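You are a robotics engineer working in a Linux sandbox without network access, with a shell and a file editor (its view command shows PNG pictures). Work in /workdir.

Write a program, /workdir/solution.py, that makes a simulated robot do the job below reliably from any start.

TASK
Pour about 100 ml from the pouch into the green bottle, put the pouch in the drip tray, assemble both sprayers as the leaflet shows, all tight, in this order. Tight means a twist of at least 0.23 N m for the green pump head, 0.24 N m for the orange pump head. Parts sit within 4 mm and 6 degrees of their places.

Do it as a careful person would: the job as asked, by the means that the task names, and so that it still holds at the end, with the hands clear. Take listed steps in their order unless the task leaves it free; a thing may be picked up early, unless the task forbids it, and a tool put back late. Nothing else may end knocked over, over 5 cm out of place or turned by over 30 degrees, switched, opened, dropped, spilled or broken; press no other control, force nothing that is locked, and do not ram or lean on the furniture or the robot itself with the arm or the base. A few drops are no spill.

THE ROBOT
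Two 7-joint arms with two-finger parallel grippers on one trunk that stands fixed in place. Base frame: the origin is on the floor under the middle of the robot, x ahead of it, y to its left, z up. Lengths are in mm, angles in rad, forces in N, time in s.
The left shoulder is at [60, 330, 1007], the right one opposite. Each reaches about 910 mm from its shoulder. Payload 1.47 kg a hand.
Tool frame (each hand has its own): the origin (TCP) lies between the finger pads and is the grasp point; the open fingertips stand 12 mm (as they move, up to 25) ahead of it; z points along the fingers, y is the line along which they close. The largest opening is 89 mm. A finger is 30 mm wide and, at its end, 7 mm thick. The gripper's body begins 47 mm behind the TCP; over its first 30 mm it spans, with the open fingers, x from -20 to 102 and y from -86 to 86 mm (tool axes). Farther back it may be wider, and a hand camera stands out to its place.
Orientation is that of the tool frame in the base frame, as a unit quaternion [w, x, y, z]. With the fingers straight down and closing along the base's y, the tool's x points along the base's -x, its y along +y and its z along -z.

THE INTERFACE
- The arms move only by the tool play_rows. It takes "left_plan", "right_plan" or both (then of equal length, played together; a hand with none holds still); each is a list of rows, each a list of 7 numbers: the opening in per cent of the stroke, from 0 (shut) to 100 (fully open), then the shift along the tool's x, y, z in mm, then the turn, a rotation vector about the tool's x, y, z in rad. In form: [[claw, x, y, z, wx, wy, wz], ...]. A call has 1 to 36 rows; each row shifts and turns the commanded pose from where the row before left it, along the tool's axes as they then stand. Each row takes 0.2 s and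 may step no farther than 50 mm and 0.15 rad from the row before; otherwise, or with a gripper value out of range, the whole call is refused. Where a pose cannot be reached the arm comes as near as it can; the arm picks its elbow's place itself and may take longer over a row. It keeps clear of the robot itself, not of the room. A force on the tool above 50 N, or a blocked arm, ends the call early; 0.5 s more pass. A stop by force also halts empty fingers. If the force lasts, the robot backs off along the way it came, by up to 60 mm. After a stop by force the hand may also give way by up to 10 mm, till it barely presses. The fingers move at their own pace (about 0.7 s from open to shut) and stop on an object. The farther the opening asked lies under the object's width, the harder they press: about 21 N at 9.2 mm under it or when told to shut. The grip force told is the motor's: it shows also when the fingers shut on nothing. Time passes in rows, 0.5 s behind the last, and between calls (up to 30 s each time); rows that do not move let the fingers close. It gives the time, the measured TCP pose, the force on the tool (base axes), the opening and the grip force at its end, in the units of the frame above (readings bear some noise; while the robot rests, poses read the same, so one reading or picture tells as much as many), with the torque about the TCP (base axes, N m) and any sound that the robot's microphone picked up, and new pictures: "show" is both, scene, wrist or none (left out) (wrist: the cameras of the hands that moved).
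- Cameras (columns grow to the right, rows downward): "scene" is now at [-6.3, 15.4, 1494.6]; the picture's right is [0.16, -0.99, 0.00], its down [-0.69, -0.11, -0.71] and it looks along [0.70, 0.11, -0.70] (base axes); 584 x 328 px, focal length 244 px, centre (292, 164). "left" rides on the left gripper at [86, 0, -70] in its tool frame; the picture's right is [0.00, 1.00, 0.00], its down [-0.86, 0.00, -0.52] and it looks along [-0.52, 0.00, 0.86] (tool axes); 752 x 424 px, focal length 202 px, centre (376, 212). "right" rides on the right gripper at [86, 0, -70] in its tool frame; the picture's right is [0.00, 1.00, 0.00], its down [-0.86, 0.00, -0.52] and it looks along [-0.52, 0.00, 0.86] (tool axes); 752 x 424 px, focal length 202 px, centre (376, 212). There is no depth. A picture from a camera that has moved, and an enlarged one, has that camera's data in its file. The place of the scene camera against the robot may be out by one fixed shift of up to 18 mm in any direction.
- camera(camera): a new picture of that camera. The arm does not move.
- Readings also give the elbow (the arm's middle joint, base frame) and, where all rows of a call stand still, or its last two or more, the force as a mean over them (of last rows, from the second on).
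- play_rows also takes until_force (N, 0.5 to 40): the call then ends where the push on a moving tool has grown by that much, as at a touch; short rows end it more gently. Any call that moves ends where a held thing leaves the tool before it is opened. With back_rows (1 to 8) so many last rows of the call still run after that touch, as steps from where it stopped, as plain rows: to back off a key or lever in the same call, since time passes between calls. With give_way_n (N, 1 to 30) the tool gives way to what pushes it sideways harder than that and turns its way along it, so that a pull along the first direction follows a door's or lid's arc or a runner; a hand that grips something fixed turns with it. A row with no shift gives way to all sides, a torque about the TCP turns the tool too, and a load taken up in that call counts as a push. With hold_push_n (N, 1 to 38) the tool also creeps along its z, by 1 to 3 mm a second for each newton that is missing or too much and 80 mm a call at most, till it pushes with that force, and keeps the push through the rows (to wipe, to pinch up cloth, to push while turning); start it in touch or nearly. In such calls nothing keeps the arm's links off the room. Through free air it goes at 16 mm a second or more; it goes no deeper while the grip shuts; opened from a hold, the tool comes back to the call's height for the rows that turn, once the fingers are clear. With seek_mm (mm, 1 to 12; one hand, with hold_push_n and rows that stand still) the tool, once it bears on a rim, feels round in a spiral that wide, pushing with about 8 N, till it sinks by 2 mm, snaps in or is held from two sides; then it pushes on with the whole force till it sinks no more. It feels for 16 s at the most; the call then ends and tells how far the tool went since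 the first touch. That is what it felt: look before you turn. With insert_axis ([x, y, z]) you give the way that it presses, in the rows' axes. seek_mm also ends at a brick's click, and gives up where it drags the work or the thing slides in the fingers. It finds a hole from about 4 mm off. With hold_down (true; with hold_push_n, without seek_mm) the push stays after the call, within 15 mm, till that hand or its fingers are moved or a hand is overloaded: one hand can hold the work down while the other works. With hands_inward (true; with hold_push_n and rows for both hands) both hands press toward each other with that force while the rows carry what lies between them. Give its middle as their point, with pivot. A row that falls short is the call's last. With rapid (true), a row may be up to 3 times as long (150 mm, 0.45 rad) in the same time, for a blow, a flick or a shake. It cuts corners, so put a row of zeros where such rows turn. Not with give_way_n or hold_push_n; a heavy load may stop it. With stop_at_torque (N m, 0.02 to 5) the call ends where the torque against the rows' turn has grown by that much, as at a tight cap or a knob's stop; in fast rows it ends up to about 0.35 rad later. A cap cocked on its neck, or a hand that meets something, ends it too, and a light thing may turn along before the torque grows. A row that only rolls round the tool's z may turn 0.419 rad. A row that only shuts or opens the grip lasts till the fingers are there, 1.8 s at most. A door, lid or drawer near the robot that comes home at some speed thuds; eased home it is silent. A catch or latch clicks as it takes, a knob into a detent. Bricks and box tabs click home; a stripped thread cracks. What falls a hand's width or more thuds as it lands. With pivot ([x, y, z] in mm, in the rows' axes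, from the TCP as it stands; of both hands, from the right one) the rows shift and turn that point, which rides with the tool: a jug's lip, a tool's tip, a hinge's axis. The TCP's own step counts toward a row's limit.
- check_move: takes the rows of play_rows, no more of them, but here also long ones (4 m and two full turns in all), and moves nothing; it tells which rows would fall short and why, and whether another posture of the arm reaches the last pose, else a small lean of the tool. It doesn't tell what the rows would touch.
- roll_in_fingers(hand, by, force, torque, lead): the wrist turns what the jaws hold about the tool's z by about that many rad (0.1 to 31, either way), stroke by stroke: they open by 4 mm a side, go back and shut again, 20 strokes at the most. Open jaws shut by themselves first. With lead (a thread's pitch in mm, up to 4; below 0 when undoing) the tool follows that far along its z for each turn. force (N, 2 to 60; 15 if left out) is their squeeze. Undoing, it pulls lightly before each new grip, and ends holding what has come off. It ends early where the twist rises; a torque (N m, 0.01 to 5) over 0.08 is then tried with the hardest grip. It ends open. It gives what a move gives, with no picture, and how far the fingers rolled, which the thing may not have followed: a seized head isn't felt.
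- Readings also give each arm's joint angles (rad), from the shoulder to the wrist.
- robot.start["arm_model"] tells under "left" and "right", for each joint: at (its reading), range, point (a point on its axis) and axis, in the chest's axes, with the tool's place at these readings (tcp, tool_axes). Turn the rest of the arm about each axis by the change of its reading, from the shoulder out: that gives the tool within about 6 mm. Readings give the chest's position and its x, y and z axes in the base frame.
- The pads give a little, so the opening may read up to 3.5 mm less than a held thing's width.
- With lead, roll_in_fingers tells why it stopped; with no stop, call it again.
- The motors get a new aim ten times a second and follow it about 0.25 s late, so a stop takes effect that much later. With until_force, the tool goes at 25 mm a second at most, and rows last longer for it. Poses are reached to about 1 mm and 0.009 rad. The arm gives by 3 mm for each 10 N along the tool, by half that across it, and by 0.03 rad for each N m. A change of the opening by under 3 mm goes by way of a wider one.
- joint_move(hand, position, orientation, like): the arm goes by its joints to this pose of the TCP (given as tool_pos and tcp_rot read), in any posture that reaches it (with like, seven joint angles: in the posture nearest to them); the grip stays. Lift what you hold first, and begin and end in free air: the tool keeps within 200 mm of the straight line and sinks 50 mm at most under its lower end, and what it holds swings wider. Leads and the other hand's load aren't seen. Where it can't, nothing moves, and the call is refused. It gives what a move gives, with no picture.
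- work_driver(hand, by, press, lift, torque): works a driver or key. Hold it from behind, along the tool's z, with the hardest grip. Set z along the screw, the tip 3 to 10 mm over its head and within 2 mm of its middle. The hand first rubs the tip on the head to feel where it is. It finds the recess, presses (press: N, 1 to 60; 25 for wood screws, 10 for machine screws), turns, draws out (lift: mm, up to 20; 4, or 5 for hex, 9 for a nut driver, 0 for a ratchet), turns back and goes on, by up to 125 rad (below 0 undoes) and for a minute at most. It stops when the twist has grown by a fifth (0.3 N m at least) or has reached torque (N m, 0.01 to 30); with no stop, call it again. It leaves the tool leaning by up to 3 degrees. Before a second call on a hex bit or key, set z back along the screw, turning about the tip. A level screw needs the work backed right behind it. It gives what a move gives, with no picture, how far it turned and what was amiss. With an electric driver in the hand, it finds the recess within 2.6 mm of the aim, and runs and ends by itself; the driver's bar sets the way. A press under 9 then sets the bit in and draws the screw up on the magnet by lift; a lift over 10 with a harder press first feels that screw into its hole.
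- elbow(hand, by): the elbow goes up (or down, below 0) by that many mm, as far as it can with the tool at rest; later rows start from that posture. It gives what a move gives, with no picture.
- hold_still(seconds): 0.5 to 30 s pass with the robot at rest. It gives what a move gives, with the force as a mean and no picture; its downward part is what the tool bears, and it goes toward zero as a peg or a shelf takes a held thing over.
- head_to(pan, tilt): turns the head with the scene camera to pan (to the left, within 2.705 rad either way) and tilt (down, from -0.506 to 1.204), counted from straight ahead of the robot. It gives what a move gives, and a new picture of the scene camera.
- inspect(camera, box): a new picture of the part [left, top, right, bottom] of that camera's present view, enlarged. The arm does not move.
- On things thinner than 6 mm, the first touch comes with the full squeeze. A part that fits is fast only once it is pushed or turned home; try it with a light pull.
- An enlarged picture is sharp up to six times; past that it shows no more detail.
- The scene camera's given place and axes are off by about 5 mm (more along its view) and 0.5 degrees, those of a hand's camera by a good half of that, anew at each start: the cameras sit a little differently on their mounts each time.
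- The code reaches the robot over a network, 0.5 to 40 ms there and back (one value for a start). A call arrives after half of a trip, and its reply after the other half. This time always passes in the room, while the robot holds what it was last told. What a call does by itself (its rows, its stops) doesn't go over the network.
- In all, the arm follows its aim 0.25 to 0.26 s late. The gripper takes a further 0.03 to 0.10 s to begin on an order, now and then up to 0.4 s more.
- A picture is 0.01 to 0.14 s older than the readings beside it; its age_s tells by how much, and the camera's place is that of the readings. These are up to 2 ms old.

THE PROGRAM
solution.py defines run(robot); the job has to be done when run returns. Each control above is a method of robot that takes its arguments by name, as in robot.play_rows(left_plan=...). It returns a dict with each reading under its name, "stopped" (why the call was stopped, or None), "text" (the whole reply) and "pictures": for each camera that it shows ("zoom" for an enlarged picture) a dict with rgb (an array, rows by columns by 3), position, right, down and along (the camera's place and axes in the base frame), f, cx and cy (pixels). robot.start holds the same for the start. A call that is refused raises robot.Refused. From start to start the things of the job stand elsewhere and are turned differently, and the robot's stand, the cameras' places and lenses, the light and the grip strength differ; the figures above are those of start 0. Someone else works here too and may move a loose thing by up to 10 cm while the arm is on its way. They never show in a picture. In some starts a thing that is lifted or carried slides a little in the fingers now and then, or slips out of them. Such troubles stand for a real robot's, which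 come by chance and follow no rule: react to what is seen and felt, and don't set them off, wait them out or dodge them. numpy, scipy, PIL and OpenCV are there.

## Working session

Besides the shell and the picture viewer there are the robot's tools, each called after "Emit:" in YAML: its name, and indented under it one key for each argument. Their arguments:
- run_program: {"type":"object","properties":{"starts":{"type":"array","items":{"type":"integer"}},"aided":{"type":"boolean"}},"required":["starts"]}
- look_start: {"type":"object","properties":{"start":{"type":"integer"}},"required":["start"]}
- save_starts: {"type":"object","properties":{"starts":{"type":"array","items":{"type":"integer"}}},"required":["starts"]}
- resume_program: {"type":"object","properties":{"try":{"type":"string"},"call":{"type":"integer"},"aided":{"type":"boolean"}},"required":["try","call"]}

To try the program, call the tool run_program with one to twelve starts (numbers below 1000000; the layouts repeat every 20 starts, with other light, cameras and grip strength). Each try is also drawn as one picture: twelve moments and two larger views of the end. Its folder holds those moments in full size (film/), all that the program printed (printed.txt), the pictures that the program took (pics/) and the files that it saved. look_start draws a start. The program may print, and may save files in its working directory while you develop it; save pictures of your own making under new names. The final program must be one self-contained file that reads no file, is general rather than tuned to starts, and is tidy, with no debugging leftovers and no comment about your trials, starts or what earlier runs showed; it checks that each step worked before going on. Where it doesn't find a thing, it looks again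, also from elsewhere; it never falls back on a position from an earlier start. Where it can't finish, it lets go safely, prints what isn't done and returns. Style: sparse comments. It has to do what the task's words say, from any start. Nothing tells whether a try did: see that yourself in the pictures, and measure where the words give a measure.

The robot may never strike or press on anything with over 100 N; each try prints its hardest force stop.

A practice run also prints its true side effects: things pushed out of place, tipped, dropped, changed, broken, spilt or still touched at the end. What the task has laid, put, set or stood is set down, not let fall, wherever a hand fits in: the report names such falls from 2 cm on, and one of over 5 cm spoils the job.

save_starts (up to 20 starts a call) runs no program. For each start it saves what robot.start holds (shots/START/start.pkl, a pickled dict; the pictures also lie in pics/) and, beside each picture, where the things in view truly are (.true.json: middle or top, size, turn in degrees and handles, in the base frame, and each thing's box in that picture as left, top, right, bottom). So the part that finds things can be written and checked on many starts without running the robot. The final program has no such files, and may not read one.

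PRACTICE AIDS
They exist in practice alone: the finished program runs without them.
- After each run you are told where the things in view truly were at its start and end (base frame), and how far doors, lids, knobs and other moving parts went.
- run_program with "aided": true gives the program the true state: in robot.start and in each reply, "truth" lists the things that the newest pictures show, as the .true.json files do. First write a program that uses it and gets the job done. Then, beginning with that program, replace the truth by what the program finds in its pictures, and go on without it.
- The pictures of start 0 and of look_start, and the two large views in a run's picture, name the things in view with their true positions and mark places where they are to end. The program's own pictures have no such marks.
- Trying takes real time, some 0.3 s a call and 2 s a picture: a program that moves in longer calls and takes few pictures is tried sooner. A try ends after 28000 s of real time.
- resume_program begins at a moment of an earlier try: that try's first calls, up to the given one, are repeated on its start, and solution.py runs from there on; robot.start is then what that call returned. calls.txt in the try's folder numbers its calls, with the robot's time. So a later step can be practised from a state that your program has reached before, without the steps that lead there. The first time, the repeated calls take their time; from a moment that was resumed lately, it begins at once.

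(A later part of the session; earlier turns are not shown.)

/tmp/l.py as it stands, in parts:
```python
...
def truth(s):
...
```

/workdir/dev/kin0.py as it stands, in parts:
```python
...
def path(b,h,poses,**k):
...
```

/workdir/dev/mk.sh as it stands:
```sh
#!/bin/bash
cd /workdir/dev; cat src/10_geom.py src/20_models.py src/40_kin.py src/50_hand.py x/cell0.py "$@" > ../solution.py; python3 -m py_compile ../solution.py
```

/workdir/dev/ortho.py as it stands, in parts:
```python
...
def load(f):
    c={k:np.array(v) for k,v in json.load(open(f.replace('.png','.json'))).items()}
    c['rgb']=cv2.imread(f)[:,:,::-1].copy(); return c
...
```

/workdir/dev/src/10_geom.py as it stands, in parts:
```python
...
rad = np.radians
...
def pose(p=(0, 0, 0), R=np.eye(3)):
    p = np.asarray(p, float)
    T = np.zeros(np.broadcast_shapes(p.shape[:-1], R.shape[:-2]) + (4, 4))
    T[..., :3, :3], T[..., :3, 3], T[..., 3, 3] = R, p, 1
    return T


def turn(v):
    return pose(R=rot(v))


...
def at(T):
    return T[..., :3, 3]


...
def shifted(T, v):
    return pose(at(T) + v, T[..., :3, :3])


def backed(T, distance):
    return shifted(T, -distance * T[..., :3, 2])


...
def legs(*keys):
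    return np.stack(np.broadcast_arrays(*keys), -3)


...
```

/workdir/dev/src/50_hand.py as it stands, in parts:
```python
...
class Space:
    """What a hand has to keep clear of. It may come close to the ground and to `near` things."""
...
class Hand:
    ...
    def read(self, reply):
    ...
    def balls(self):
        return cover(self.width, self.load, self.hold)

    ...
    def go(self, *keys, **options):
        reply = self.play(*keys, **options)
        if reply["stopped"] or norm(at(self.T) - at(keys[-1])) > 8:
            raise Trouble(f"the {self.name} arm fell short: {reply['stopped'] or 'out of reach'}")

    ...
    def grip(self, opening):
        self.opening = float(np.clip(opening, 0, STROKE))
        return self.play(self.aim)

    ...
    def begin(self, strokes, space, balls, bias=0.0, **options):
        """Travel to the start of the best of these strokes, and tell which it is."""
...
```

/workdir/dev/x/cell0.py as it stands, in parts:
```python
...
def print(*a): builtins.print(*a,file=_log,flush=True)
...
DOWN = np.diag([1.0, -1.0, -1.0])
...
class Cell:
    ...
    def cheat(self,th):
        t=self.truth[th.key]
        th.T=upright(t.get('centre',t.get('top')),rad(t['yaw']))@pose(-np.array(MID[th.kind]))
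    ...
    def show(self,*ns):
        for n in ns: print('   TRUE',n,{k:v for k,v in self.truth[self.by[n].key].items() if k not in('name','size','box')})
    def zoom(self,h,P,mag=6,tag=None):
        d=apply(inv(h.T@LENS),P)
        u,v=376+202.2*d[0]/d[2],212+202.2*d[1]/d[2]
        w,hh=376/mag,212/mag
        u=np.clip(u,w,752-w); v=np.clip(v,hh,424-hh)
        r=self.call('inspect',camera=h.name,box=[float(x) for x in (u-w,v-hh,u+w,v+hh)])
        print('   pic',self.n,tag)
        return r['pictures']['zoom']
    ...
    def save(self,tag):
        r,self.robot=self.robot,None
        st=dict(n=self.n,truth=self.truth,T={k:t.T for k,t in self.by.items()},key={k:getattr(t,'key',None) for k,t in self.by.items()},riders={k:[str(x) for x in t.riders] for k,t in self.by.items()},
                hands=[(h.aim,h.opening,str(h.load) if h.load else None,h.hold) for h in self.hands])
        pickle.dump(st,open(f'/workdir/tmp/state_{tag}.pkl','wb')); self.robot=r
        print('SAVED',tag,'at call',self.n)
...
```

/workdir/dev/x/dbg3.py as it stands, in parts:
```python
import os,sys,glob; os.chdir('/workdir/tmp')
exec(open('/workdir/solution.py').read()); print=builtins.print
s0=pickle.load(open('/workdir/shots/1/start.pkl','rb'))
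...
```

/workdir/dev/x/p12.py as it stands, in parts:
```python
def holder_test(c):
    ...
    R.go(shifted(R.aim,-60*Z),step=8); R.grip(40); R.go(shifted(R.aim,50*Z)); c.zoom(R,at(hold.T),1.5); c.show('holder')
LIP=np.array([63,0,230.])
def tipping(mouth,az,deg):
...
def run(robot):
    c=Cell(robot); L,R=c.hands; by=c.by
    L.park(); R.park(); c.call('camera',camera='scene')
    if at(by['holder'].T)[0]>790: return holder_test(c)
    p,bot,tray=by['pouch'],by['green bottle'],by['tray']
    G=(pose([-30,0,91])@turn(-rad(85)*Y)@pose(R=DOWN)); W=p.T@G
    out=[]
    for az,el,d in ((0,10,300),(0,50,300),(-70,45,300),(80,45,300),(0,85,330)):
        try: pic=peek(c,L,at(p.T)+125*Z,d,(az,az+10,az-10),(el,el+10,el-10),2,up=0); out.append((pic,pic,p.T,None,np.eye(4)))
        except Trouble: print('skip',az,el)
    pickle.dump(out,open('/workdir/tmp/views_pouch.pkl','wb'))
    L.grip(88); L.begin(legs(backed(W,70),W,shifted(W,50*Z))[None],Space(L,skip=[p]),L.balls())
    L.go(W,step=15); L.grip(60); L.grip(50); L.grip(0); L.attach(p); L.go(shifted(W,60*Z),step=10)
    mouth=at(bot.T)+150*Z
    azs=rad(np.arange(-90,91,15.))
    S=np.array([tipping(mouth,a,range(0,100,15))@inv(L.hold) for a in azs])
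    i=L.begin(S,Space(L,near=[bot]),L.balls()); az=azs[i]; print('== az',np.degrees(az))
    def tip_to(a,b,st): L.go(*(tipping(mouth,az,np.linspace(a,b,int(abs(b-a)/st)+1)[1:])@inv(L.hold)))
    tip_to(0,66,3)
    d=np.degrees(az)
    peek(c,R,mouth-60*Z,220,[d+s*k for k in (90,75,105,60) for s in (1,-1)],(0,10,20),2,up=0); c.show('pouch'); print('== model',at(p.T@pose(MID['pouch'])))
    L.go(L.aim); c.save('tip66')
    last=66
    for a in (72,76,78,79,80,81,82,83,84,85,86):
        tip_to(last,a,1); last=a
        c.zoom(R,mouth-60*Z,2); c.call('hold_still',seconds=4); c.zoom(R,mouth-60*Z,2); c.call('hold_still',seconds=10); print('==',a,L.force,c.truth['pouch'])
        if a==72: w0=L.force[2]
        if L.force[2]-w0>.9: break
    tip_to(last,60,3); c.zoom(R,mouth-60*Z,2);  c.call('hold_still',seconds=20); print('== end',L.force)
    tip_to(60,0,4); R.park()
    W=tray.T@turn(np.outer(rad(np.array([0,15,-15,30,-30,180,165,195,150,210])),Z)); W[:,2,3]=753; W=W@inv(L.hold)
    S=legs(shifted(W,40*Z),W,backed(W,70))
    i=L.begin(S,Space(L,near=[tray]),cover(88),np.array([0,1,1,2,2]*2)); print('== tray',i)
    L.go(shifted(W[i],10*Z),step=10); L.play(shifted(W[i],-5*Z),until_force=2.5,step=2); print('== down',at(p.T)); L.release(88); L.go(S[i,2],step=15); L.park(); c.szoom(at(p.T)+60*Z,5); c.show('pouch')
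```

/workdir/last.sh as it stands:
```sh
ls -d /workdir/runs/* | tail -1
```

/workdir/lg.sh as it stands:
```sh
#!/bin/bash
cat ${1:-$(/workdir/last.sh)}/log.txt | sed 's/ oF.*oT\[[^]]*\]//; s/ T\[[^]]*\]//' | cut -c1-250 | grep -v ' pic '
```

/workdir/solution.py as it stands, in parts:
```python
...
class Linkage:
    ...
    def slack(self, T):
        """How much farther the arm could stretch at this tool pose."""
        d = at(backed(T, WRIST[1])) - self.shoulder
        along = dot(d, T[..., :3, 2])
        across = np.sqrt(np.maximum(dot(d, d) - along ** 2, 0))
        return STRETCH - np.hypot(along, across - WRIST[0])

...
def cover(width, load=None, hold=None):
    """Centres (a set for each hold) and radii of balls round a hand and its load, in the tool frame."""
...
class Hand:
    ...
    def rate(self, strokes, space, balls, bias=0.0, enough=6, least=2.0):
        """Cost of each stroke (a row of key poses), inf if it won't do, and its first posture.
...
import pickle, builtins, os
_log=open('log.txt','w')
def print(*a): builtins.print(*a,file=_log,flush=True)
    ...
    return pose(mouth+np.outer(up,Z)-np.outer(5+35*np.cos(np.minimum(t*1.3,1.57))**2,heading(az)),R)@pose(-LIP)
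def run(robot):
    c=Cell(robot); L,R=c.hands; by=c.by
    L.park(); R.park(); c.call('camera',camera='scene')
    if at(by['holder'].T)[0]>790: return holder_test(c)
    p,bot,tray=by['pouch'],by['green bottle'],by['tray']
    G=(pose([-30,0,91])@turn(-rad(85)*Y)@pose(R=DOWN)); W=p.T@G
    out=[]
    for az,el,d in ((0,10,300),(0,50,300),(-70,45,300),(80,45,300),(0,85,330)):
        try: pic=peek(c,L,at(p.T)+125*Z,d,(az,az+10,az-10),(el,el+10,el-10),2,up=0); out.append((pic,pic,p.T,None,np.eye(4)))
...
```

View /workdir/tmp/a.png

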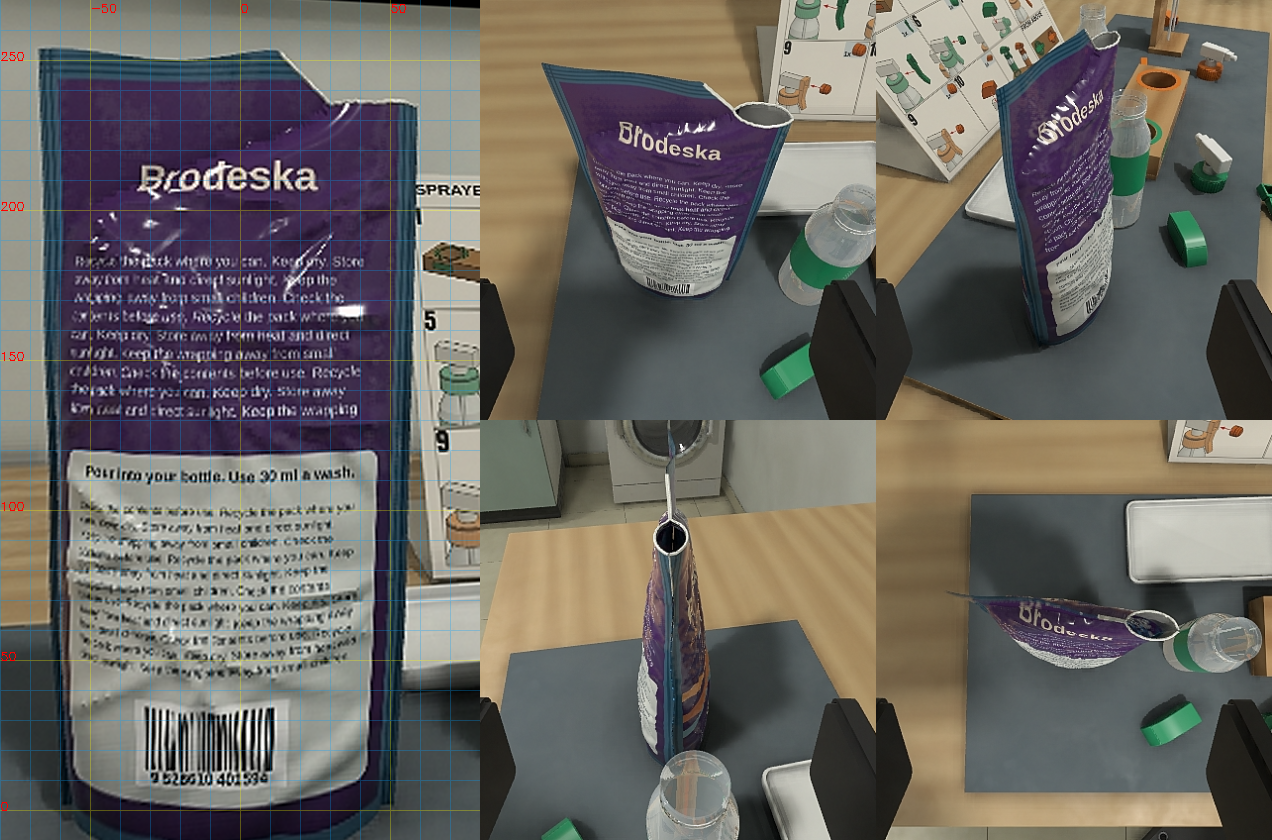

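```bash
cd /workdir/dev; python3 - <<'E'
s=open('x/p12.py').read()
a=s.index("    G=(pose([-30,0,91])"); b=s.index("    L.go(W,step=15)")
s=s[:a]+'''    def pg(x,z,t,up): return pose([x,0,z])@turn(-rad(t)*Y)@pose(R=DOWN)@turn(Z*(0 if up else np.pi))
    opts=[(-30,91,85,1),(-30,110,70,0),(-38,105,55,0),(-46,110,45,0),(-52,110,38,0)]
    G=np.array([pg(*o) for o in opts]); W=p.T@G
    L.grip(88); i=L.begin(legs(backed(W,70),W,shifted(W,50*Z)),Space(L,skip=[p]),L.balls(),np.arange(5)*2.); W=W[i]; print('== grip',opts[i])
'''+s[b:]
s=s.replace("LIP=np.array([63,0,230.])","LIP=np.array([62,0,232.])").replace("c.save('tip66')","c.save('tip66_%d'%at(bot.T)[0])")
s=s.replace("    c=Cell(robot); L,R=c.hands; by=c.by\n","    if not any(t['name']=='spray drip' for t in robot.start['truth']): robot.start['truth'].append(dict(name='spray drip',top=[800,300,753],yaw=-90))\n    c=Cell(robot); L,R=c.hands; by=c.by\n").replace("    W=tray.T@","    c.cheat(tray); W=tray.T@")
open('x/p12.py','w').write(s)
E
./mk.sh x/p12.py
```

```text
(no output)
```

Emit:
run_program:
  starts: [9,18]
  aided: true

```text
start 9: the program crashed; ended at 31 s after 22 calls; force stops 0; side effects: spray holder is still touched; picture: runs/035_start9/film.png
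truly, at the start (base frame, mm): pouch middle [661.0, 316.0, 874.0], turned -93.0 degrees; green bottle middle [694.0, 208.0, 824.0], turned -90.0 degrees; bottle holder middle [814.0, -60.0, 768.0], turned 94.0 degrees; dip tube middle [715.0, -246.0, 848.0], turned -90.0 degrees; orange bottle middle [656.0, -367.0, 824.0], turned -25.0 degrees; dip tube middle [715.0, -298.0, 848.0], turned -90.0 degrees; green pump head middle [537.0, 253.0, 775.0], turned 44.0 degrees; green trigger lever middle [615.0, -188.0, 756.0], turned -133.0 degrees; green nozzle middle [666.0, 26.0, 757.0], turned 2.0 degrees; green sprayer hood middle [683.0, 135.0, 761.0], turned -100.0 degrees; orange pump head middle [695.0, -39.0, 775.0], turned 109.0 degrees; orange trigger lever middle [592.0, 17.0, 756.0], turned -88.0 degrees; orange nozzle middle [510.0, -139.0, 748.0], turned -168.0 degrees; orange sprayer hood middle [535.0, -226.0, 761.0], turned -16.0 degrees
truly, at the end (base frame, mm): pouch middle [661.0, 316.0, 874.0], turned -93.0 degrees; green bottle middle [693.0, 208.0, 824.0], turned -90.0 degrees; spray drip top [800.0, 260.0, 753.0], turned 76.0 degrees; bottle holder middle [737.0, -50.0, 821.0], turned 95.0 degrees; dip tube middle [715.0, -246.0, 848.0], turned -90.0 degrees; orange bottle middle [656.0, -367.0, 824.0], turned -25.0 degrees; dip tube middle [715.0, -298.0, 848.0], turned -90.0 degrees; green pump head middle [537.0, 253.0, 775.0], turned 44.0 degrees; green trigger lever middle [615.0, -188.0, 756.0], turned -133.0 degrees; green nozzle middle [666.0, 26.0, 757.0], turned 2.0 degrees; green sprayer hood middle [683.0, 135.0, 761.0], turned -100.0 degrees; orange pump head middle [697.0, -37.0, 777.0], turned 109.0 degrees; orange trigger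 lever middle [592.0, 17.0, 756.0], turned -88.0 degrees; orange nozzle middle [510.0, -139.0, 748.0], turned -168.0 degrees; orange sprayer hood middle [535.0, -226.0, 761.0], turned -16.0 degrees; sprayer board middle [694.0, 28.0, 744.0], turned -90.0 degrees
Traceback (most recent call last):
  File "solution.py", line 827, in run
    if at(by['holder'].T)[0]>790: return holder_test(c)
                                         ~~~~~~~~~~~^^^
  File "solution.py", line 817, in holder_test
    R.go(shifted(R.aim,-60*Z),step=8); R.grip(40); R.go(shifted(R.aim,50*Z)); c.zoom(R,at(hold.T),1.5); c.show('holder')
    ~~~~^^^^^^^^^^^^^^^^^^^^^^^^^^^^^
  File "solution.py", line 513, in go
    raise Trouble(f"the {self.name} arm fell short: {reply['stopped'] or 'out of reach'}")
<run_path>.Trouble: the right arm fell short: stopped in row 8 (right hand): the arm was blocked; the commanded pose is now the measured one

start 18: the program crashed; ended at 8 s after 4 calls; force stops 0; side effects: none; picture: runs/035_start18/film.png
truly, at the start (base frame, mm): pouch middle [689.0, 353.0, 874.0], turned -100.0 degrees; green bottle middle [679.0, 223.0, 824.0], turned 87.0 degrees; spray drip top [802.0, 198.0, 753.0], turned 92.0 degrees; bottle holder middle [690.0, 30.0, 768.0], turned -90.0 degrees; dip tube middle [710.0, -244.0, 848.0], turned -90.0 degrees; orange bottle middle [784.0, 8.0, 824.0], turned 160.0 degrees; dip tube middle [710.0, -296.0, 848.0], turned -90.0 degrees; green pump head middle [586.0, 130.0, 775.0], turned -52.0 degrees; green trigger lever middle [504.0, 148.0, 750.0], turned 117.0 degrees; green nozzle middle [488.0, 45.0, 748.0], turned -63.0 degrees; green sprayer hood middle [595.0, 244.0, 761.0], turned -59.0 degrees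; orange pump head middle [619.0, -166.0, 775.0], turned 154.0 degrees; orange trigger lever middle [731.0, -141.0, 756.0], turned -74.0 degrees; orange nozzle middle [485.0, -93.0, 748.0], turned 105.0 degrees; orange sprayer hood middle [740.0, -388.0, 761.0], turned 133.0 degrees
truly, at the end (base frame, mm): pouch middle [689.0, 353.0, 874.0], turned -100.0 degrees; green bottle middle [679.0, 223.0, 824.0], turned 87.0 degrees; spray drip top [802.0, 198.0, 753.0], turned 92.0 degrees; bottle holder middle [690.0, 30.0, 768.0], turned -90.0 degrees; dip tube middle [710.0, -244.0, 848.0], turned -90.0 degrees; orange bottle middle [784.0, 8.0, 824.0], turned 160.0 degrees; dip tube middle [710.0, -296.0, 848.0], turned -90.0 degrees; green pump head middle [586.0, 130.0, 775.0], turned -52.0 degrees; green trigger lever middle [504.0, 148.0, 750.0], turned 117.0 degrees; green nozzle middle [488.0, 45.0, 748.0], turned -63.0 degrees; green sprayer hood middle [595.0, 244.0, 761.0], turned -59.0 degrees; orange pump head middle [619.0, -166.0, 775.0], turned 154.0 degrees; orange trigger lever middle [731.0, -141.0, 756.0], turned -74.0 degrees; orange nozzle middle [485.0, -93.0, 748.0], turned 105.0 degrees; orange sprayer hood middle [740.0, -388.0, 761.0], turned 133.0 degrees
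Traceback (most recent call last):
  File "solution.py", line 832, in run
    L.grip(88); i=L.begin(legs(backed(W,70),W,shifted(W,50*Z)),Space(L,skip=[p]),L.balls(),np.arange(5)*2.); W=W[i]; print('== grip',opts[i])
                  ~~~~~~~^^^^^^^^^^^^^^^^^^^^^^^^^^^^^^^^^^^^^^^^^^^^^^^^^^^^^^^^^^^^^^^^^^^^^^^^^^^^^^^^^^
  File "solution.py", line 594, in begin
    raise Trouble(f"the {self.name} arm has no room or reach")
<run_path>.Trouble: the left arm has no room or reach
```

```bash
cd /workdir; for d in runs/035*; do ./lg.sh $d| grep -E '==|heard|skip|SAVED|TRUE' | sed "s/'name.*'centre'//; s/'size[^]]*\]//; s/'box.*//" | cut -c1-200 | tail -40;  ./lg.sh $d| grep -oE ' w[0-9.]+' | uniq | tr '\n' ' '; done
```

```text
 w88.9  w88.8  w88.9 == tilt 45.0
   TRUE holder {'centre': [814.0, -62.0, 768.0], 'yaw': 94.0, 'tilt': 0, 'foot_top_z': [749.0, 787.0]}
   TRUE holder {'centre': [767.0, -62.0, 768.0], 'yaw': 95.0, 'tilt': 0, 'foot_top_z': [749.0, 787.0]}
   TRUE holder {'centre': [765.0, -62.0, 785.0], 'yaw': 94.0, 'tilt': 1, 'foot_top_z': [764.0, 806.0]}
   TRUE holder {'centre': [766.0, -62.0, 826.0], 'yaw': 94.0, 'tilt': 1, 'foot_top_z': [805.0, 846.0]}
   TRUE holder {'centre': [766.0, -62.0, 826.0], 'yaw': 94.0, 'tilt': 1, 'foot_top_z': [805.0, 846.0]}
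   TRUE holder {'centre': [736.0, -62.0, 825.0], 'yaw': 94.0, 'tilt': 1, 'foot_top_z': [804.0, 846.0]}
 w88.9  w88.8  w39.8  w18.2 
```

```bash
cd /workdir/dev; cat > /tmp/t.py <<'E'
exec(open('/workdir/solution.py').read().split('def run(')[0].replace("open('log.txt','w')","__import__('sys').stdout"))
import sys; sys.path.insert(0,'/workdir/dev'); from tr import truth
class Rb: pass
def pg(x,z,t,up): return pose([x,0,z])@turn(-rad(t)*Y)@pose(R=DOWN)@turn(Z*(0 if up else np.pi))
opts=[(-30,91,85,1),(-30,110,70,0),(-38,105,55,0),(-46,110,45,0),(-52,110,38,0),(-55,130,30,0),(-45,205,20,0),(-20,210,0,0),(10,210,-20,0),(30,91,-85,0),(38,105,-55,1)]
G=np.array([pg(*o) for o in opts])
print(opts)
for s in range(20):
    r=Rb(); r.start=pickle.load(open(f'/workdir/shots/{s}/start.pkl','rb')); r.start['truth']=list(truth(s).values())
    if sum(t['name']=='dip tube' for t in r.start['truth'])<2: r.start['truth']+=[dict(name='dip tube',centre=[710,y,848],yaw=0) for y in (-244,-296)]
    c=Cell(r); L,R=c.hands; p=c.by['pouch']; W=p.T@G
    S=legs(backed(W,60),W,shifted(W,30*Z))
    sl=L.link.slack(S).min(1)
    a=L.rate(S,Space(L,skip=[p],alone=True),cover(75),np.zeros(len(S)),enough=99)[0]
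    b=L.rate(S,Space(L,skip=list(c.by.values()),alone=True),cover(75),np.zeros(len(S)),enough=99)[0]
    tr=np.zeros(len(G))
    if 'tray' in c.by:
        P=c.by['tray'].T@turn(np.outer(rad(np.array([0,15,-15,32,-32,180,165,195,148,212])),Z)); P[:,2,3]=753
        W=(P[None]@G[:,None]).reshape(-1,4,4)
        tr=L.rate(legs(shifted(W,25*Z),W,backed(W,60)),Space(L,skip=list(c.by.values()),alone=True),cover(75),np.zeros(len(W)),enough=999)[0].reshape(len(G),-1).min(1)
    print('%2d'%s,' '.join('%4d%s%s'%(x,'P' if np.isfinite(u) else 'p' if np.isfinite(v) else '.','T' if np.isfinite(w) else '.') for x,u,v,w in zip(sl,a,b,tr)))
E
python3 /tmp/t.py
```

```text
[(-30, 91, 85, 1), (-30, 110, 70, 0), (-38, 105, 55, 0), (-46, 110, 45, 0), (-52, 110, 38, 0), (-55, 130, 30, 0), (-45, 205, 20, 0), (-20, 210, 0, 0), (10, 210, -20, 0), (30, 91, -85, 0), (38, 105, -55, 1)]
 0  339PT  337PT  351PT  350PT  340.T  314PT  237PT  110P.  -18.. -251.T -170.T
 1   24PT   44PT   54PT   58PT   60PT   58PT   35PT   22P.   -1..  -79.T  -36.T
 2  340PT  346PT  349PT  346PT  335PT  309PT  235PT  112P.  -12.. -239.T -160.T
 3   -1.T   19PT   31PT   37PT   41PT   41PT   23P.   19P.    5P.  -56.T  -17.T
 4 -268.T -231.T -190.T -159.T -135.T -106.T  -72.T   48P.  174P.  314PT  322PT
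 5   85pT  105PT  114PT  116PT  116PT  111PT   82PT   58P.   22P.  -72.T  -25.T
 6  -63.T  -40.T  -23.T  -12.T   -4.T    2PT   -4.T   17P.   29PT    7PT   39PT
 7  222PT  232PT  229PT  221PT  211PT  192PT  136PT   40P.  -60.. -252.T -185.T
 8   60PT   81PT   90PT   93PT   94PT   91PT   64PT   45P.   15P.  -72.T  -27.T
 9   -5.T   17PT   34PT   43PT   49PT   53PT   41PT   53PT   54PT   13.T   50pT
10 -208.T -174.T -136.T -108.T  -86.T  -59.T  -31.T   76P.  189P.  319PT  327PT
11 -256.T -217.T -175.T -143.T -119.T  -89.T  -54.T   68P.  198P.  336PT  349PT
12  -26.T   -2.T   14PT   24PT   31PT   37PT   27PT   44P.   51PT   18PT   54PT
13 -192.T -154.T -113.T  -83.T  -59.T  -31.T    0.T  117P.  244PT  387PT  398PT
14  -11.T   10pT   25pT   33pT   38PT   41PT   26PT   33P.   28P.  -21.T   16PT
15    7pT   25pT   33PT   35PT   35PT   31PT    5P.  -14..  -45.. -131.T  -88.T
16  -11.T   10PT   25PT   33PT   38PT   41PT   26PT   32P.   27P.  -21.T   16PT
17  -66.T  -42.T  -24.T  -12.T   -3.T    3PT   -1.T   24P.   40P.   24PT   56PT
18  -84.T  -60.T  -40.T  -27.T  -17.T   -7.T   -9.T   25P.   50P.   48pT   78pT
19  180PT  192PT  191PT  184PT  177PT  162PT  113PT   39PT  -40.T -199.T -141.T
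```

```bash
cd /workdir/dev; python3 - <<'E'
s=open('x/p12.py').read()
s=s.replace("    if at(by['holder'].T)[0]>790: return holder_test(c)\n","    k={698:2,700:4,675:0}[int(round(at(by['pouch'].T)[0]))]\n")
s=s.replace("np.arange(5)*2.","(np.arange(5)!=k)*20.,enough=9")
s=s.replace("    opts=[(","""    if k==0:
        for x,z,t in ((-10,212,0),(-45,205,20)):
            W=p.T@pg(x,z,t,0); L.grip(55); L.begin(legs(backed(W,70),W)[None],Space(L,skip=[p]),L.balls()); L.go(W,step=15); L.grip(0); L.go(shifted(W,30*Z)); L.go(shifted(W,30*Z-60*X)); c.zoom(L,at(p.T),1); c.show('pouch')
            L.go(shifted(W,30*Z)); c.zoom(L,at(p.T),1); c.show('pouch'); L.go(W,step=8); L.grip(55); L.go(backed(W,70)); c.zoom(L,at(p.T),1); c.show('pouch'); c.cheat(p)
    opts=[(""")
open('x/p12.py','w').write(s)
E
./mk.sh x/p12.py
```

```text
(no output)
```

Emit:
run_program:
  starts: [1,3,8]
  aided: true

```text
start 1: the program crashed; ended at 18 s after 11 calls; force stops 0; side effects: spray pouch is still touched; picture: runs/036_start1/film.png
truly, at the start (base frame, mm): pouch middle [698.0, 378.0, 874.0], turned 85.0 degrees; green bottle middle [775.0, 120.0, 824.0], turned -78.0 degrees; spray drip top [800.0, 300.0, 753.0], turned -90.0 degrees; bottle holder middle [653.0, 31.0, 768.0], turned -89.0 degrees; dip tube middle [710.0, -244.0, 848.0], turned -90.0 degrees; orange bottle middle [607.0, -307.0, 824.0], turned 68.0 degrees; dip tube middle [710.0, -296.0, 848.0], turned -90.0 degrees; green pump head middle [571.0, 539.0, 757.0], turned -166.0 degrees; green trigger lever middle [507.0, 71.0, 747.0], turned -95.0 degrees; green nozzle middle [694.0, 270.0, 757.0], turned 97.0 degrees; green sprayer hood middle [581.0, 254.0, 761.0], turned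 -105.0 degrees; orange pump head middle [641.0, -392.0, 775.0], turned 97.0 degrees; orange trigger lever middle [498.0, 221.0, 747.0], turned 93.0 degrees; orange nozzle middle [577.0, -57.0, 757.0], turned -18.0 degrees; orange sprayer hood middle [499.0, -306.0, 752.0], turned -87.0 degrees
truly, at the end (base frame, mm): pouch middle [699.0, 379.0, 933.0], turned 85.0 degrees; green bottle middle [775.0, 120.0, 824.0], turned -78.0 degrees; spray drip top [800.0, 300.0, 753.0], turned -90.0 degrees; bottle holder middle [653.0, 31.0, 768.0], turned -89.0 degrees; dip tube middle [710.0, -244.0, 848.0], turned -90.0 degrees; orange bottle middle [607.0, -307.0, 824.0], turned 67.0 degrees; dip tube middle [710.0, -296.0, 848.0], turned -90.0 degrees; green pump head middle [571.0, 539.0, 757.0], turned -166.0 degrees; green trigger lever middle [507.0, 71.0, 747.0], turned -95.0 degrees; green nozzle middle [694.0, 270.0, 757.0], turned 97.0 degrees; green sprayer hood middle [581.0, 254.0, 761.0], turned -105.0 degrees; orange pump head middle [641.0, -392.0, 775.0], turned 97.0 degrees; orange trigger lever middle [498.0, 221.0, 747.0], turned 93.0 degrees; orange nozzle middle [577.0, -57.0, 757.0], turned -19.0 degrees; orange sprayer hood middle [499.0, -306.0, 752.0], turned -87.0 degrees; drip tray middle [800.0, 300.0, 755.0], turned -90.0 degrees
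Traceback (most recent call last):
  File "solution.py", line 841, in run
    i=L.begin(S,Space(L,near=[bot]),L.balls()); az=azs[i]; print('== az',np.degrees(az))
  File "solution.py", line 594, in begin
    raise Trouble(f"the {self.name} arm has no room or reach")
<run_path>.Trouble: the left arm has no room or reach

start 3: the program crashed; ended at 24 s after 13 calls; force stops 0; side effects: spray pouch is still touched; picture: runs/036_start3/film.png
truly, at the start (base frame, mm): pouch middle [700.0, 364.0, 874.0], turned -82.0 degrees; green bottle middle [575.0, 358.0, 824.0], turned 174.0 degrees; spray drip top [815.0, 302.0, 753.0], turned -91.0 degrees; bottle holder middle [702.0, 33.0, 768.0], turned -91.0 degrees; dip tube middle [718.0, -241.0, 848.0], turned -91.0 degrees; orange bottle middle [669.0, -166.0, 824.0], turned 125.0 degrees; dip tube middle [717.0, -293.0, 848.0], turned -91.0 degrees; green pump head middle [567.0, 208.0, 775.0], turned 45.0 degrees; green trigger lever middle [813.0, 120.0, 756.0], turned 156.0 degrees; green nozzle middle [638.0, 352.0, 757.0], turned 25.0 degrees; green sprayer hood middle [514.0, 108.0, 758.0], turned 25.0 degrees; orange pump head middle [563.0, 30.0, 775.0], turned -73.0 degrees; orange trigger lever middle [796.0, 33.0, 756.0], turned 43.0 degrees; orange nozzle middle [574.0, -25.0, 757.0], turned -105.0 degrees; orange sprayer hood middle [537.0, -379.0, 761.0], turned 62.0 degrees
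truly, at the end (base frame, mm): pouch middle [574.0, 484.0, 930.0], turned -90.0 degrees; green bottle middle [575.0, 358.0, 824.0], turned 174.0 degrees; spray drip top [815.0, 302.0, 753.0], turned -91.0 degrees; bottle holder middle [702.0, 33.0, 768.0], turned -91.0 degrees; dip tube middle [718.0, -241.0, 848.0], turned -91.0 degrees; orange bottle middle [669.0, -166.0, 824.0], turned 125.0 degrees; dip tube middle [717.0, -293.0, 848.0], turned -91.0 degrees; green pump head middle [567.0, 208.0, 775.0], turned 45.0 degrees; green trigger lever middle [813.0, 120.0, 756.0], turned 156.0 degrees; green nozzle middle [638.0, 352.0, 757.0], turned 25.0 degrees; green sprayer hood middle [514.0, 108.0, 758.0], turned 25.0 degrees; orange pump head middle [563.0, 30.0, 775.0], turned -73.0 degrees; orange trigger lever middle [796.0, 33.0, 756.0], turned 43.0 degrees; orange nozzle middle [574.0, -25.0, 757.0], turned -105.0 degrees; orange sprayer hood middle [537.0, -379.0, 761.0], turned 62.0 degrees; drip tray middle [815.0, 302.0, 755.0], turned -91.0 degrees
Traceback (most recent call last):
  File "solution.py", line 845, in run
    peek(c,R,mouth-60*Z,220,[d+s*k for k in (90,75,105,60) for s in (1,-1)],(0,10,20),2,up=0); c.show('pouch'); print('== model',at(p.T@pose(MID['pouch'])))
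    ~~~~^^^^^^^^^^^^^^^^^^^^^^^^^^^^^^^^^^^^^^^^^^^^^^^^^^^^^^^^^^^^^^^^^^^^^^^^^^^^^^^^^^^^^
  File "solution.py", line 790, in peek
    h.begin(E[:,None],Space(h),h.balls(),np.arange(len(E))*0.1)
    ~~~~~~~^^^^^^^^^^^^^^^^^^^^^^^^^^^^^^^^^^^^^^^^^^^^^^^^^^^^
  File "solution.py", line 594, in begin
    raise Trouble(f"the {self.name} arm has no room or reach")
<run_path>.Trouble: the right arm has no room or reach

start 8: the program ran to its end; ended at 234 s after 100 calls; force stops 0; side effects: none; picture: runs/036_start8/film.png
truly, at the start (base frame, mm): pouch middle [675.0, 318.0, 874.0], turned -79.0 degrees; green bottle middle [730.0, -3.0, 824.0], turned 82.0 degrees; spray drip top [800.0, 200.0, 753.0], turned -90.0 degrees; bottle holder middle [685.0, -158.0, 768.0], turned -1.0 degrees; dip tube middle [710.0, -344.0, 848.0], turned -90.0 degrees; orange bottle middle [794.0, -283.0, 824.0], turned 70.0 degrees; dip tube middle [710.0, -396.0, 848.0], turned -90.0 degrees; green pump head middle [697.0, 192.0, 775.0], turned 95.0 degrees; green trigger lever middle [529.0, 268.0, 756.0], turned 175.0 degrees; green sprayer hood middle [524.0, 356.0, 761.0], turned -134.0 degrees; orange pump head middle [594.0, -319.0, 775.0], turned 158.0 degrees; orange trigger lever middle [492.0, -169.0, 747.0], turned 92.0 degrees; orange nozzle middle [509.0, -233.0, 748.0], turned 77.0 degrees; orange sprayer hood middle [578.0, -248.0, 761.0], turned -22.0 degrees
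truly, at the end (base frame, mm): pouch middle [800.0, 201.0, 878.0], turned -74.0 degrees; green bottle middle [729.0, -2.0, 824.0], turned 82.0 degrees; spray drip top [799.0, 201.0, 753.0], turned -90.0 degrees; bottle holder middle [683.0, -156.0, 768.0], turned -1.0 degrees; dip tube middle [708.0, -343.0, 848.0], turned -90.0 degrees; orange bottle middle [792.0, -282.0, 824.0], turned 70.0 degrees; dip tube middle [708.0, -395.0, 848.0], turned -90.0 degrees; green pump head middle [696.0, 193.0, 775.0], turned 95.0 degrees; green trigger lever middle [528.0, 270.0, 756.0], turned 175.0 degrees; green nozzle middle [639.0, 130.0, 757.0], turned 169.0 degrees; green sprayer hood middle [523.0, 358.0, 761.0], turned -134.0 degrees; orange pump head middle [593.0, -317.0, 775.0], turned 158.0 degrees; orange trigger lever middle [492.0, -169.0, 747.0], turned 92.0 degrees; orange nozzle middle [509.0, -233.0, 748.0], turned 77.0 degrees; orange sprayer hood middle [576.0, -247.0, 761.0], turned -22.0 degrees
```

```bash
cd /workdir; for d in runs/036*; do ./lg.sh $d| grep -E '==|heard|skip|SAVED|TRUE' | sed "s/'name.*'centre'//; s/'size[^]]*\]//; s/'box.*//; s/'foot_top.*//" | cut -c1-200 | tail -40;  ./lg.sh $d| grep -oE ' w[0-9.]+' | uniq | tr '\n' ' '; done
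```

```text
== grip (-38, 105, 55, 0)
 w88.7  w88.6  w88.7  w60.2  w50.0  w35.9 == grip (-52, 110, 38, 0)
== az -90.0
 w88.6  w88.7  w88.6  w60.1  w50.3  w32.8  w32.3  w32.1    TRUE pouch {'centre': [617.0, 315.0, 907.0], 'yaw': -79.0, 'tilt': 0, 
   TRUE pouch {'centre': [679.0, 318.0, 905.0], 'yaw': -79.0, 'tilt': 0, 
   TRUE pouch {'centre': [676.0, 318.0, 874.0], 'yaw': -79.0, 'tilt': 0, 
   TRUE pouch {'centre': [619.0, 319.0, 902.0], 'yaw': -79.0, 'tilt': 0, 
   TRUE pouch {'centre': [676.0, 318.0, 902.0], 'yaw': -79.0, 'tilt': 0, 
   TRUE pouch {'centre': [676.0, 318.0, 874.0], 'yaw': -79.0, 'tilt': 0, 
== grip (-30, 91, 85, 1)
== az -59.99999999999999
   TRUE pouch {'centre': [665.0, 107.0, 935.0], 'yaw': -59.0, 'tilt': 65, 
== model [665.27 107.27 933.57]
SAVED tip66_730 at call 46
== 72 [-0.01  0.1  -2.65] {: [667.0, 106.0, 944.0], , 'yaw': -58.0, 'tilt': 71, 
== 76 [ 0.02  0.06 -2.65] {: [668.0, 103.0, 950.0], , 'yaw': -58.0, 'tilt': 75, 
== 78 [ 0.05 -0.01 -2.67] {: [669.0, 102.0, 953.0], , 'yaw': -58.0, 'tilt': 77, 
== 79 [-0.06 -0.03 -2.72] {: [669.0, 102.0, 955.0], , 'yaw': -57.0, 'tilt': 78, 
== 80 [ 0.05  0.02 -2.63] {: [670.0, 101.0, 956.0], , 'yaw': -56.0, 'tilt': 79, 
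== 81 [-0.06  0.07 -2.61] {: [669.0, 101.0, 958.0], , 'yaw': -57.0, 'tilt': 80, 
== 82 [ 0.04  0.01 -2.69] {: [670.0, 100.0, 959.0], , 'yaw': -57.0, 'tilt': 82, 
== 83 [ 0.06  0.01 -1.7 ] {: [670.0, 100.0, 960.0], , 'yaw': -56.0, 'tilt': 83, 
== end [ 0.   -0.04 -1.62]
== tray 1
== down [800.07 200.95 752.54]
   TRUE pouch {'centre': [800.0, 201.0, 878.0], 'yaw': -74.0, 'tilt': 0, 
 w89.1  w88.9  w54.6  w18.5  w55.3  w14.8  w15.5  w55.0  w88.1  w60.1  w49.7  w42.9  w88.9  w42.9  w88.9  w42.9  w88.9  w42.9  w88.9  w42.9  w88.9  w42.9  w88.9  w42.9  w88.9  w42.9  w88.9  w42.9  w88.9  w42.9  w88.9  w42.9  w88.9  w42.9  w87.8 
```

```bash
cd /workdir; python3 - <<'E'
import cv2,glob,numpy as np
fs=sorted(glob.glob('runs/036_start8/pics/*zoom.png'))
ims=[cv2.imread(f) for f in fs[-7:]]
ims=[i[:,176:576] if i.shape[1]==752 else cv2.resize(i,(752,424))[:,176:576] for i in ims]
ims.append(np.zeros_like(ims[0]))
cv2.imwrite('tmp/a.png',np.vstack([np.hstack(ims[:4]),np.hstack(ims[4:])]))
E
grep -v ' pic ' runs/036_start8/log.txt | tail -32 | cut -c1-150 | grep -v '==' | head -14
```

```text
#67 t=128.9 play_ l p[650.1 135.  978.1] F[ 0.8  0.6 -1.7] T[ 0.   -0.01 -0.01] w42.9 oF[ 4.1 -6.1 23.1] oT[-1.76  1.12  0.72] 
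#69 t=133.5 hold_ r p[631.9 -65.4 855.9] F[ 4.84 -5.68 22.98] T[-1.8   1.19  0.74] w88.9 oF[-0.02  0.   -2.67] oT[-0.04 -0.03  0.01] 
#71 t=144.0 hold_ r p[631.8 -65.2 855.9] F[ 4.88 -5.46 23.16] T[-1.8   1.2   0.64] w88.9 oF[ 0.05  0.02 -2.63] oT[ 0.    0.01 -0.01] 
#72 t=144.7 play_ l p[649.8 134.4 981.3] F[ 0.  -0.5 -2.2] T[-0.03 -0.03  0.  ] w42.9 oF[ 5.5 -5.3 22.3] oT[-1.78  1.15  0.73] 
#74 t=149.2 hold_ r p[631.7 -65.2 856. ] F[ 4.78 -5.46 23.08] T[-1.76  1.21  0.63] w88.9 oF[ 0.01  0.03 -2.55] oT[-0.04  0.   -0.01] 
#76 t=159.8 hold_ r p[631.7 -65.1 855.8] F[ 4.72 -5.28 23.07] T[-1.75  1.24  0.65] w88.9 oF[-0.06  0.07 -2.61] oT[ 0.01 -0.03 -0.02] 
#77 t=160.5 play_ l p[651.2 133.6 982.7] F[-0.8  0.4 -2.6] T[-0.01 -0.04 -0.02] w42.9 oF[ 3.7 -5.4 23.4] oT[-1.77  1.26  0.67] 
#79 t=165.0 hold_ r p[631.7 -65.1 855.8] F[ 4.51 -5.2  23.17] T[-1.75  1.23  0.66] w88.9 oF[-0.03  0.12 -2.61] oT[-0.03 -0.02 -0.01] 
#81 t=175.5 hold_ r p[631.6 -64.9 855.8] F[ 4.52 -5.09 23.06] T[-1.71  1.26  0.63] w88.9 oF[ 0.04  0.01 -2.69] oT[-0.05 -0.04 -0.01] 
#82 t=176.3 play_ l p[651.5 132.5 985.4] F[-0.2 -0.5 -2.1] T[-0.04  0.05 -0.03] w42.9 oF[ 4.8 -4.3 22.9] oT[-1.76  1.23  0.66] 
#84 t=180.9 hold_ r p[631.5 -64.9 855.9] F[ 4.6  -4.88 22.95] T[-1.74  1.23  0.58] w88.9 oF[ 0.01 -0.16 -2.25] oT[-0.02 -0.01  0.01] 
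#86 t=191.4 hold_ r p[631.4 -64.8 855.9] F[ 4.48 -4.85 23.13] T[-1.73  1.23  0.6 ] w88.9 oF[ 0.06  0.01 -1.7 ] oT[-0.01  0.01  0.02] 
#87 t=193.3 play_ l p[641.  146.8 932. ] F[-0.3 -1.1 -0.3] T[ 0.04 -0.01  0.03] w42.9 oF[ 5.3 -4.8 22.5] oT[-1.69  1.24  0.64] 
#89 t=213.8 hold_ r p[631.2 -64.4 855.8] F[ 4.19 -4.74 23.16] T[-1.76  1.25  0.57] w88.9 oF[ 0.   -0.04 -1.62] oT[0.   0.01 0.  ] 
```

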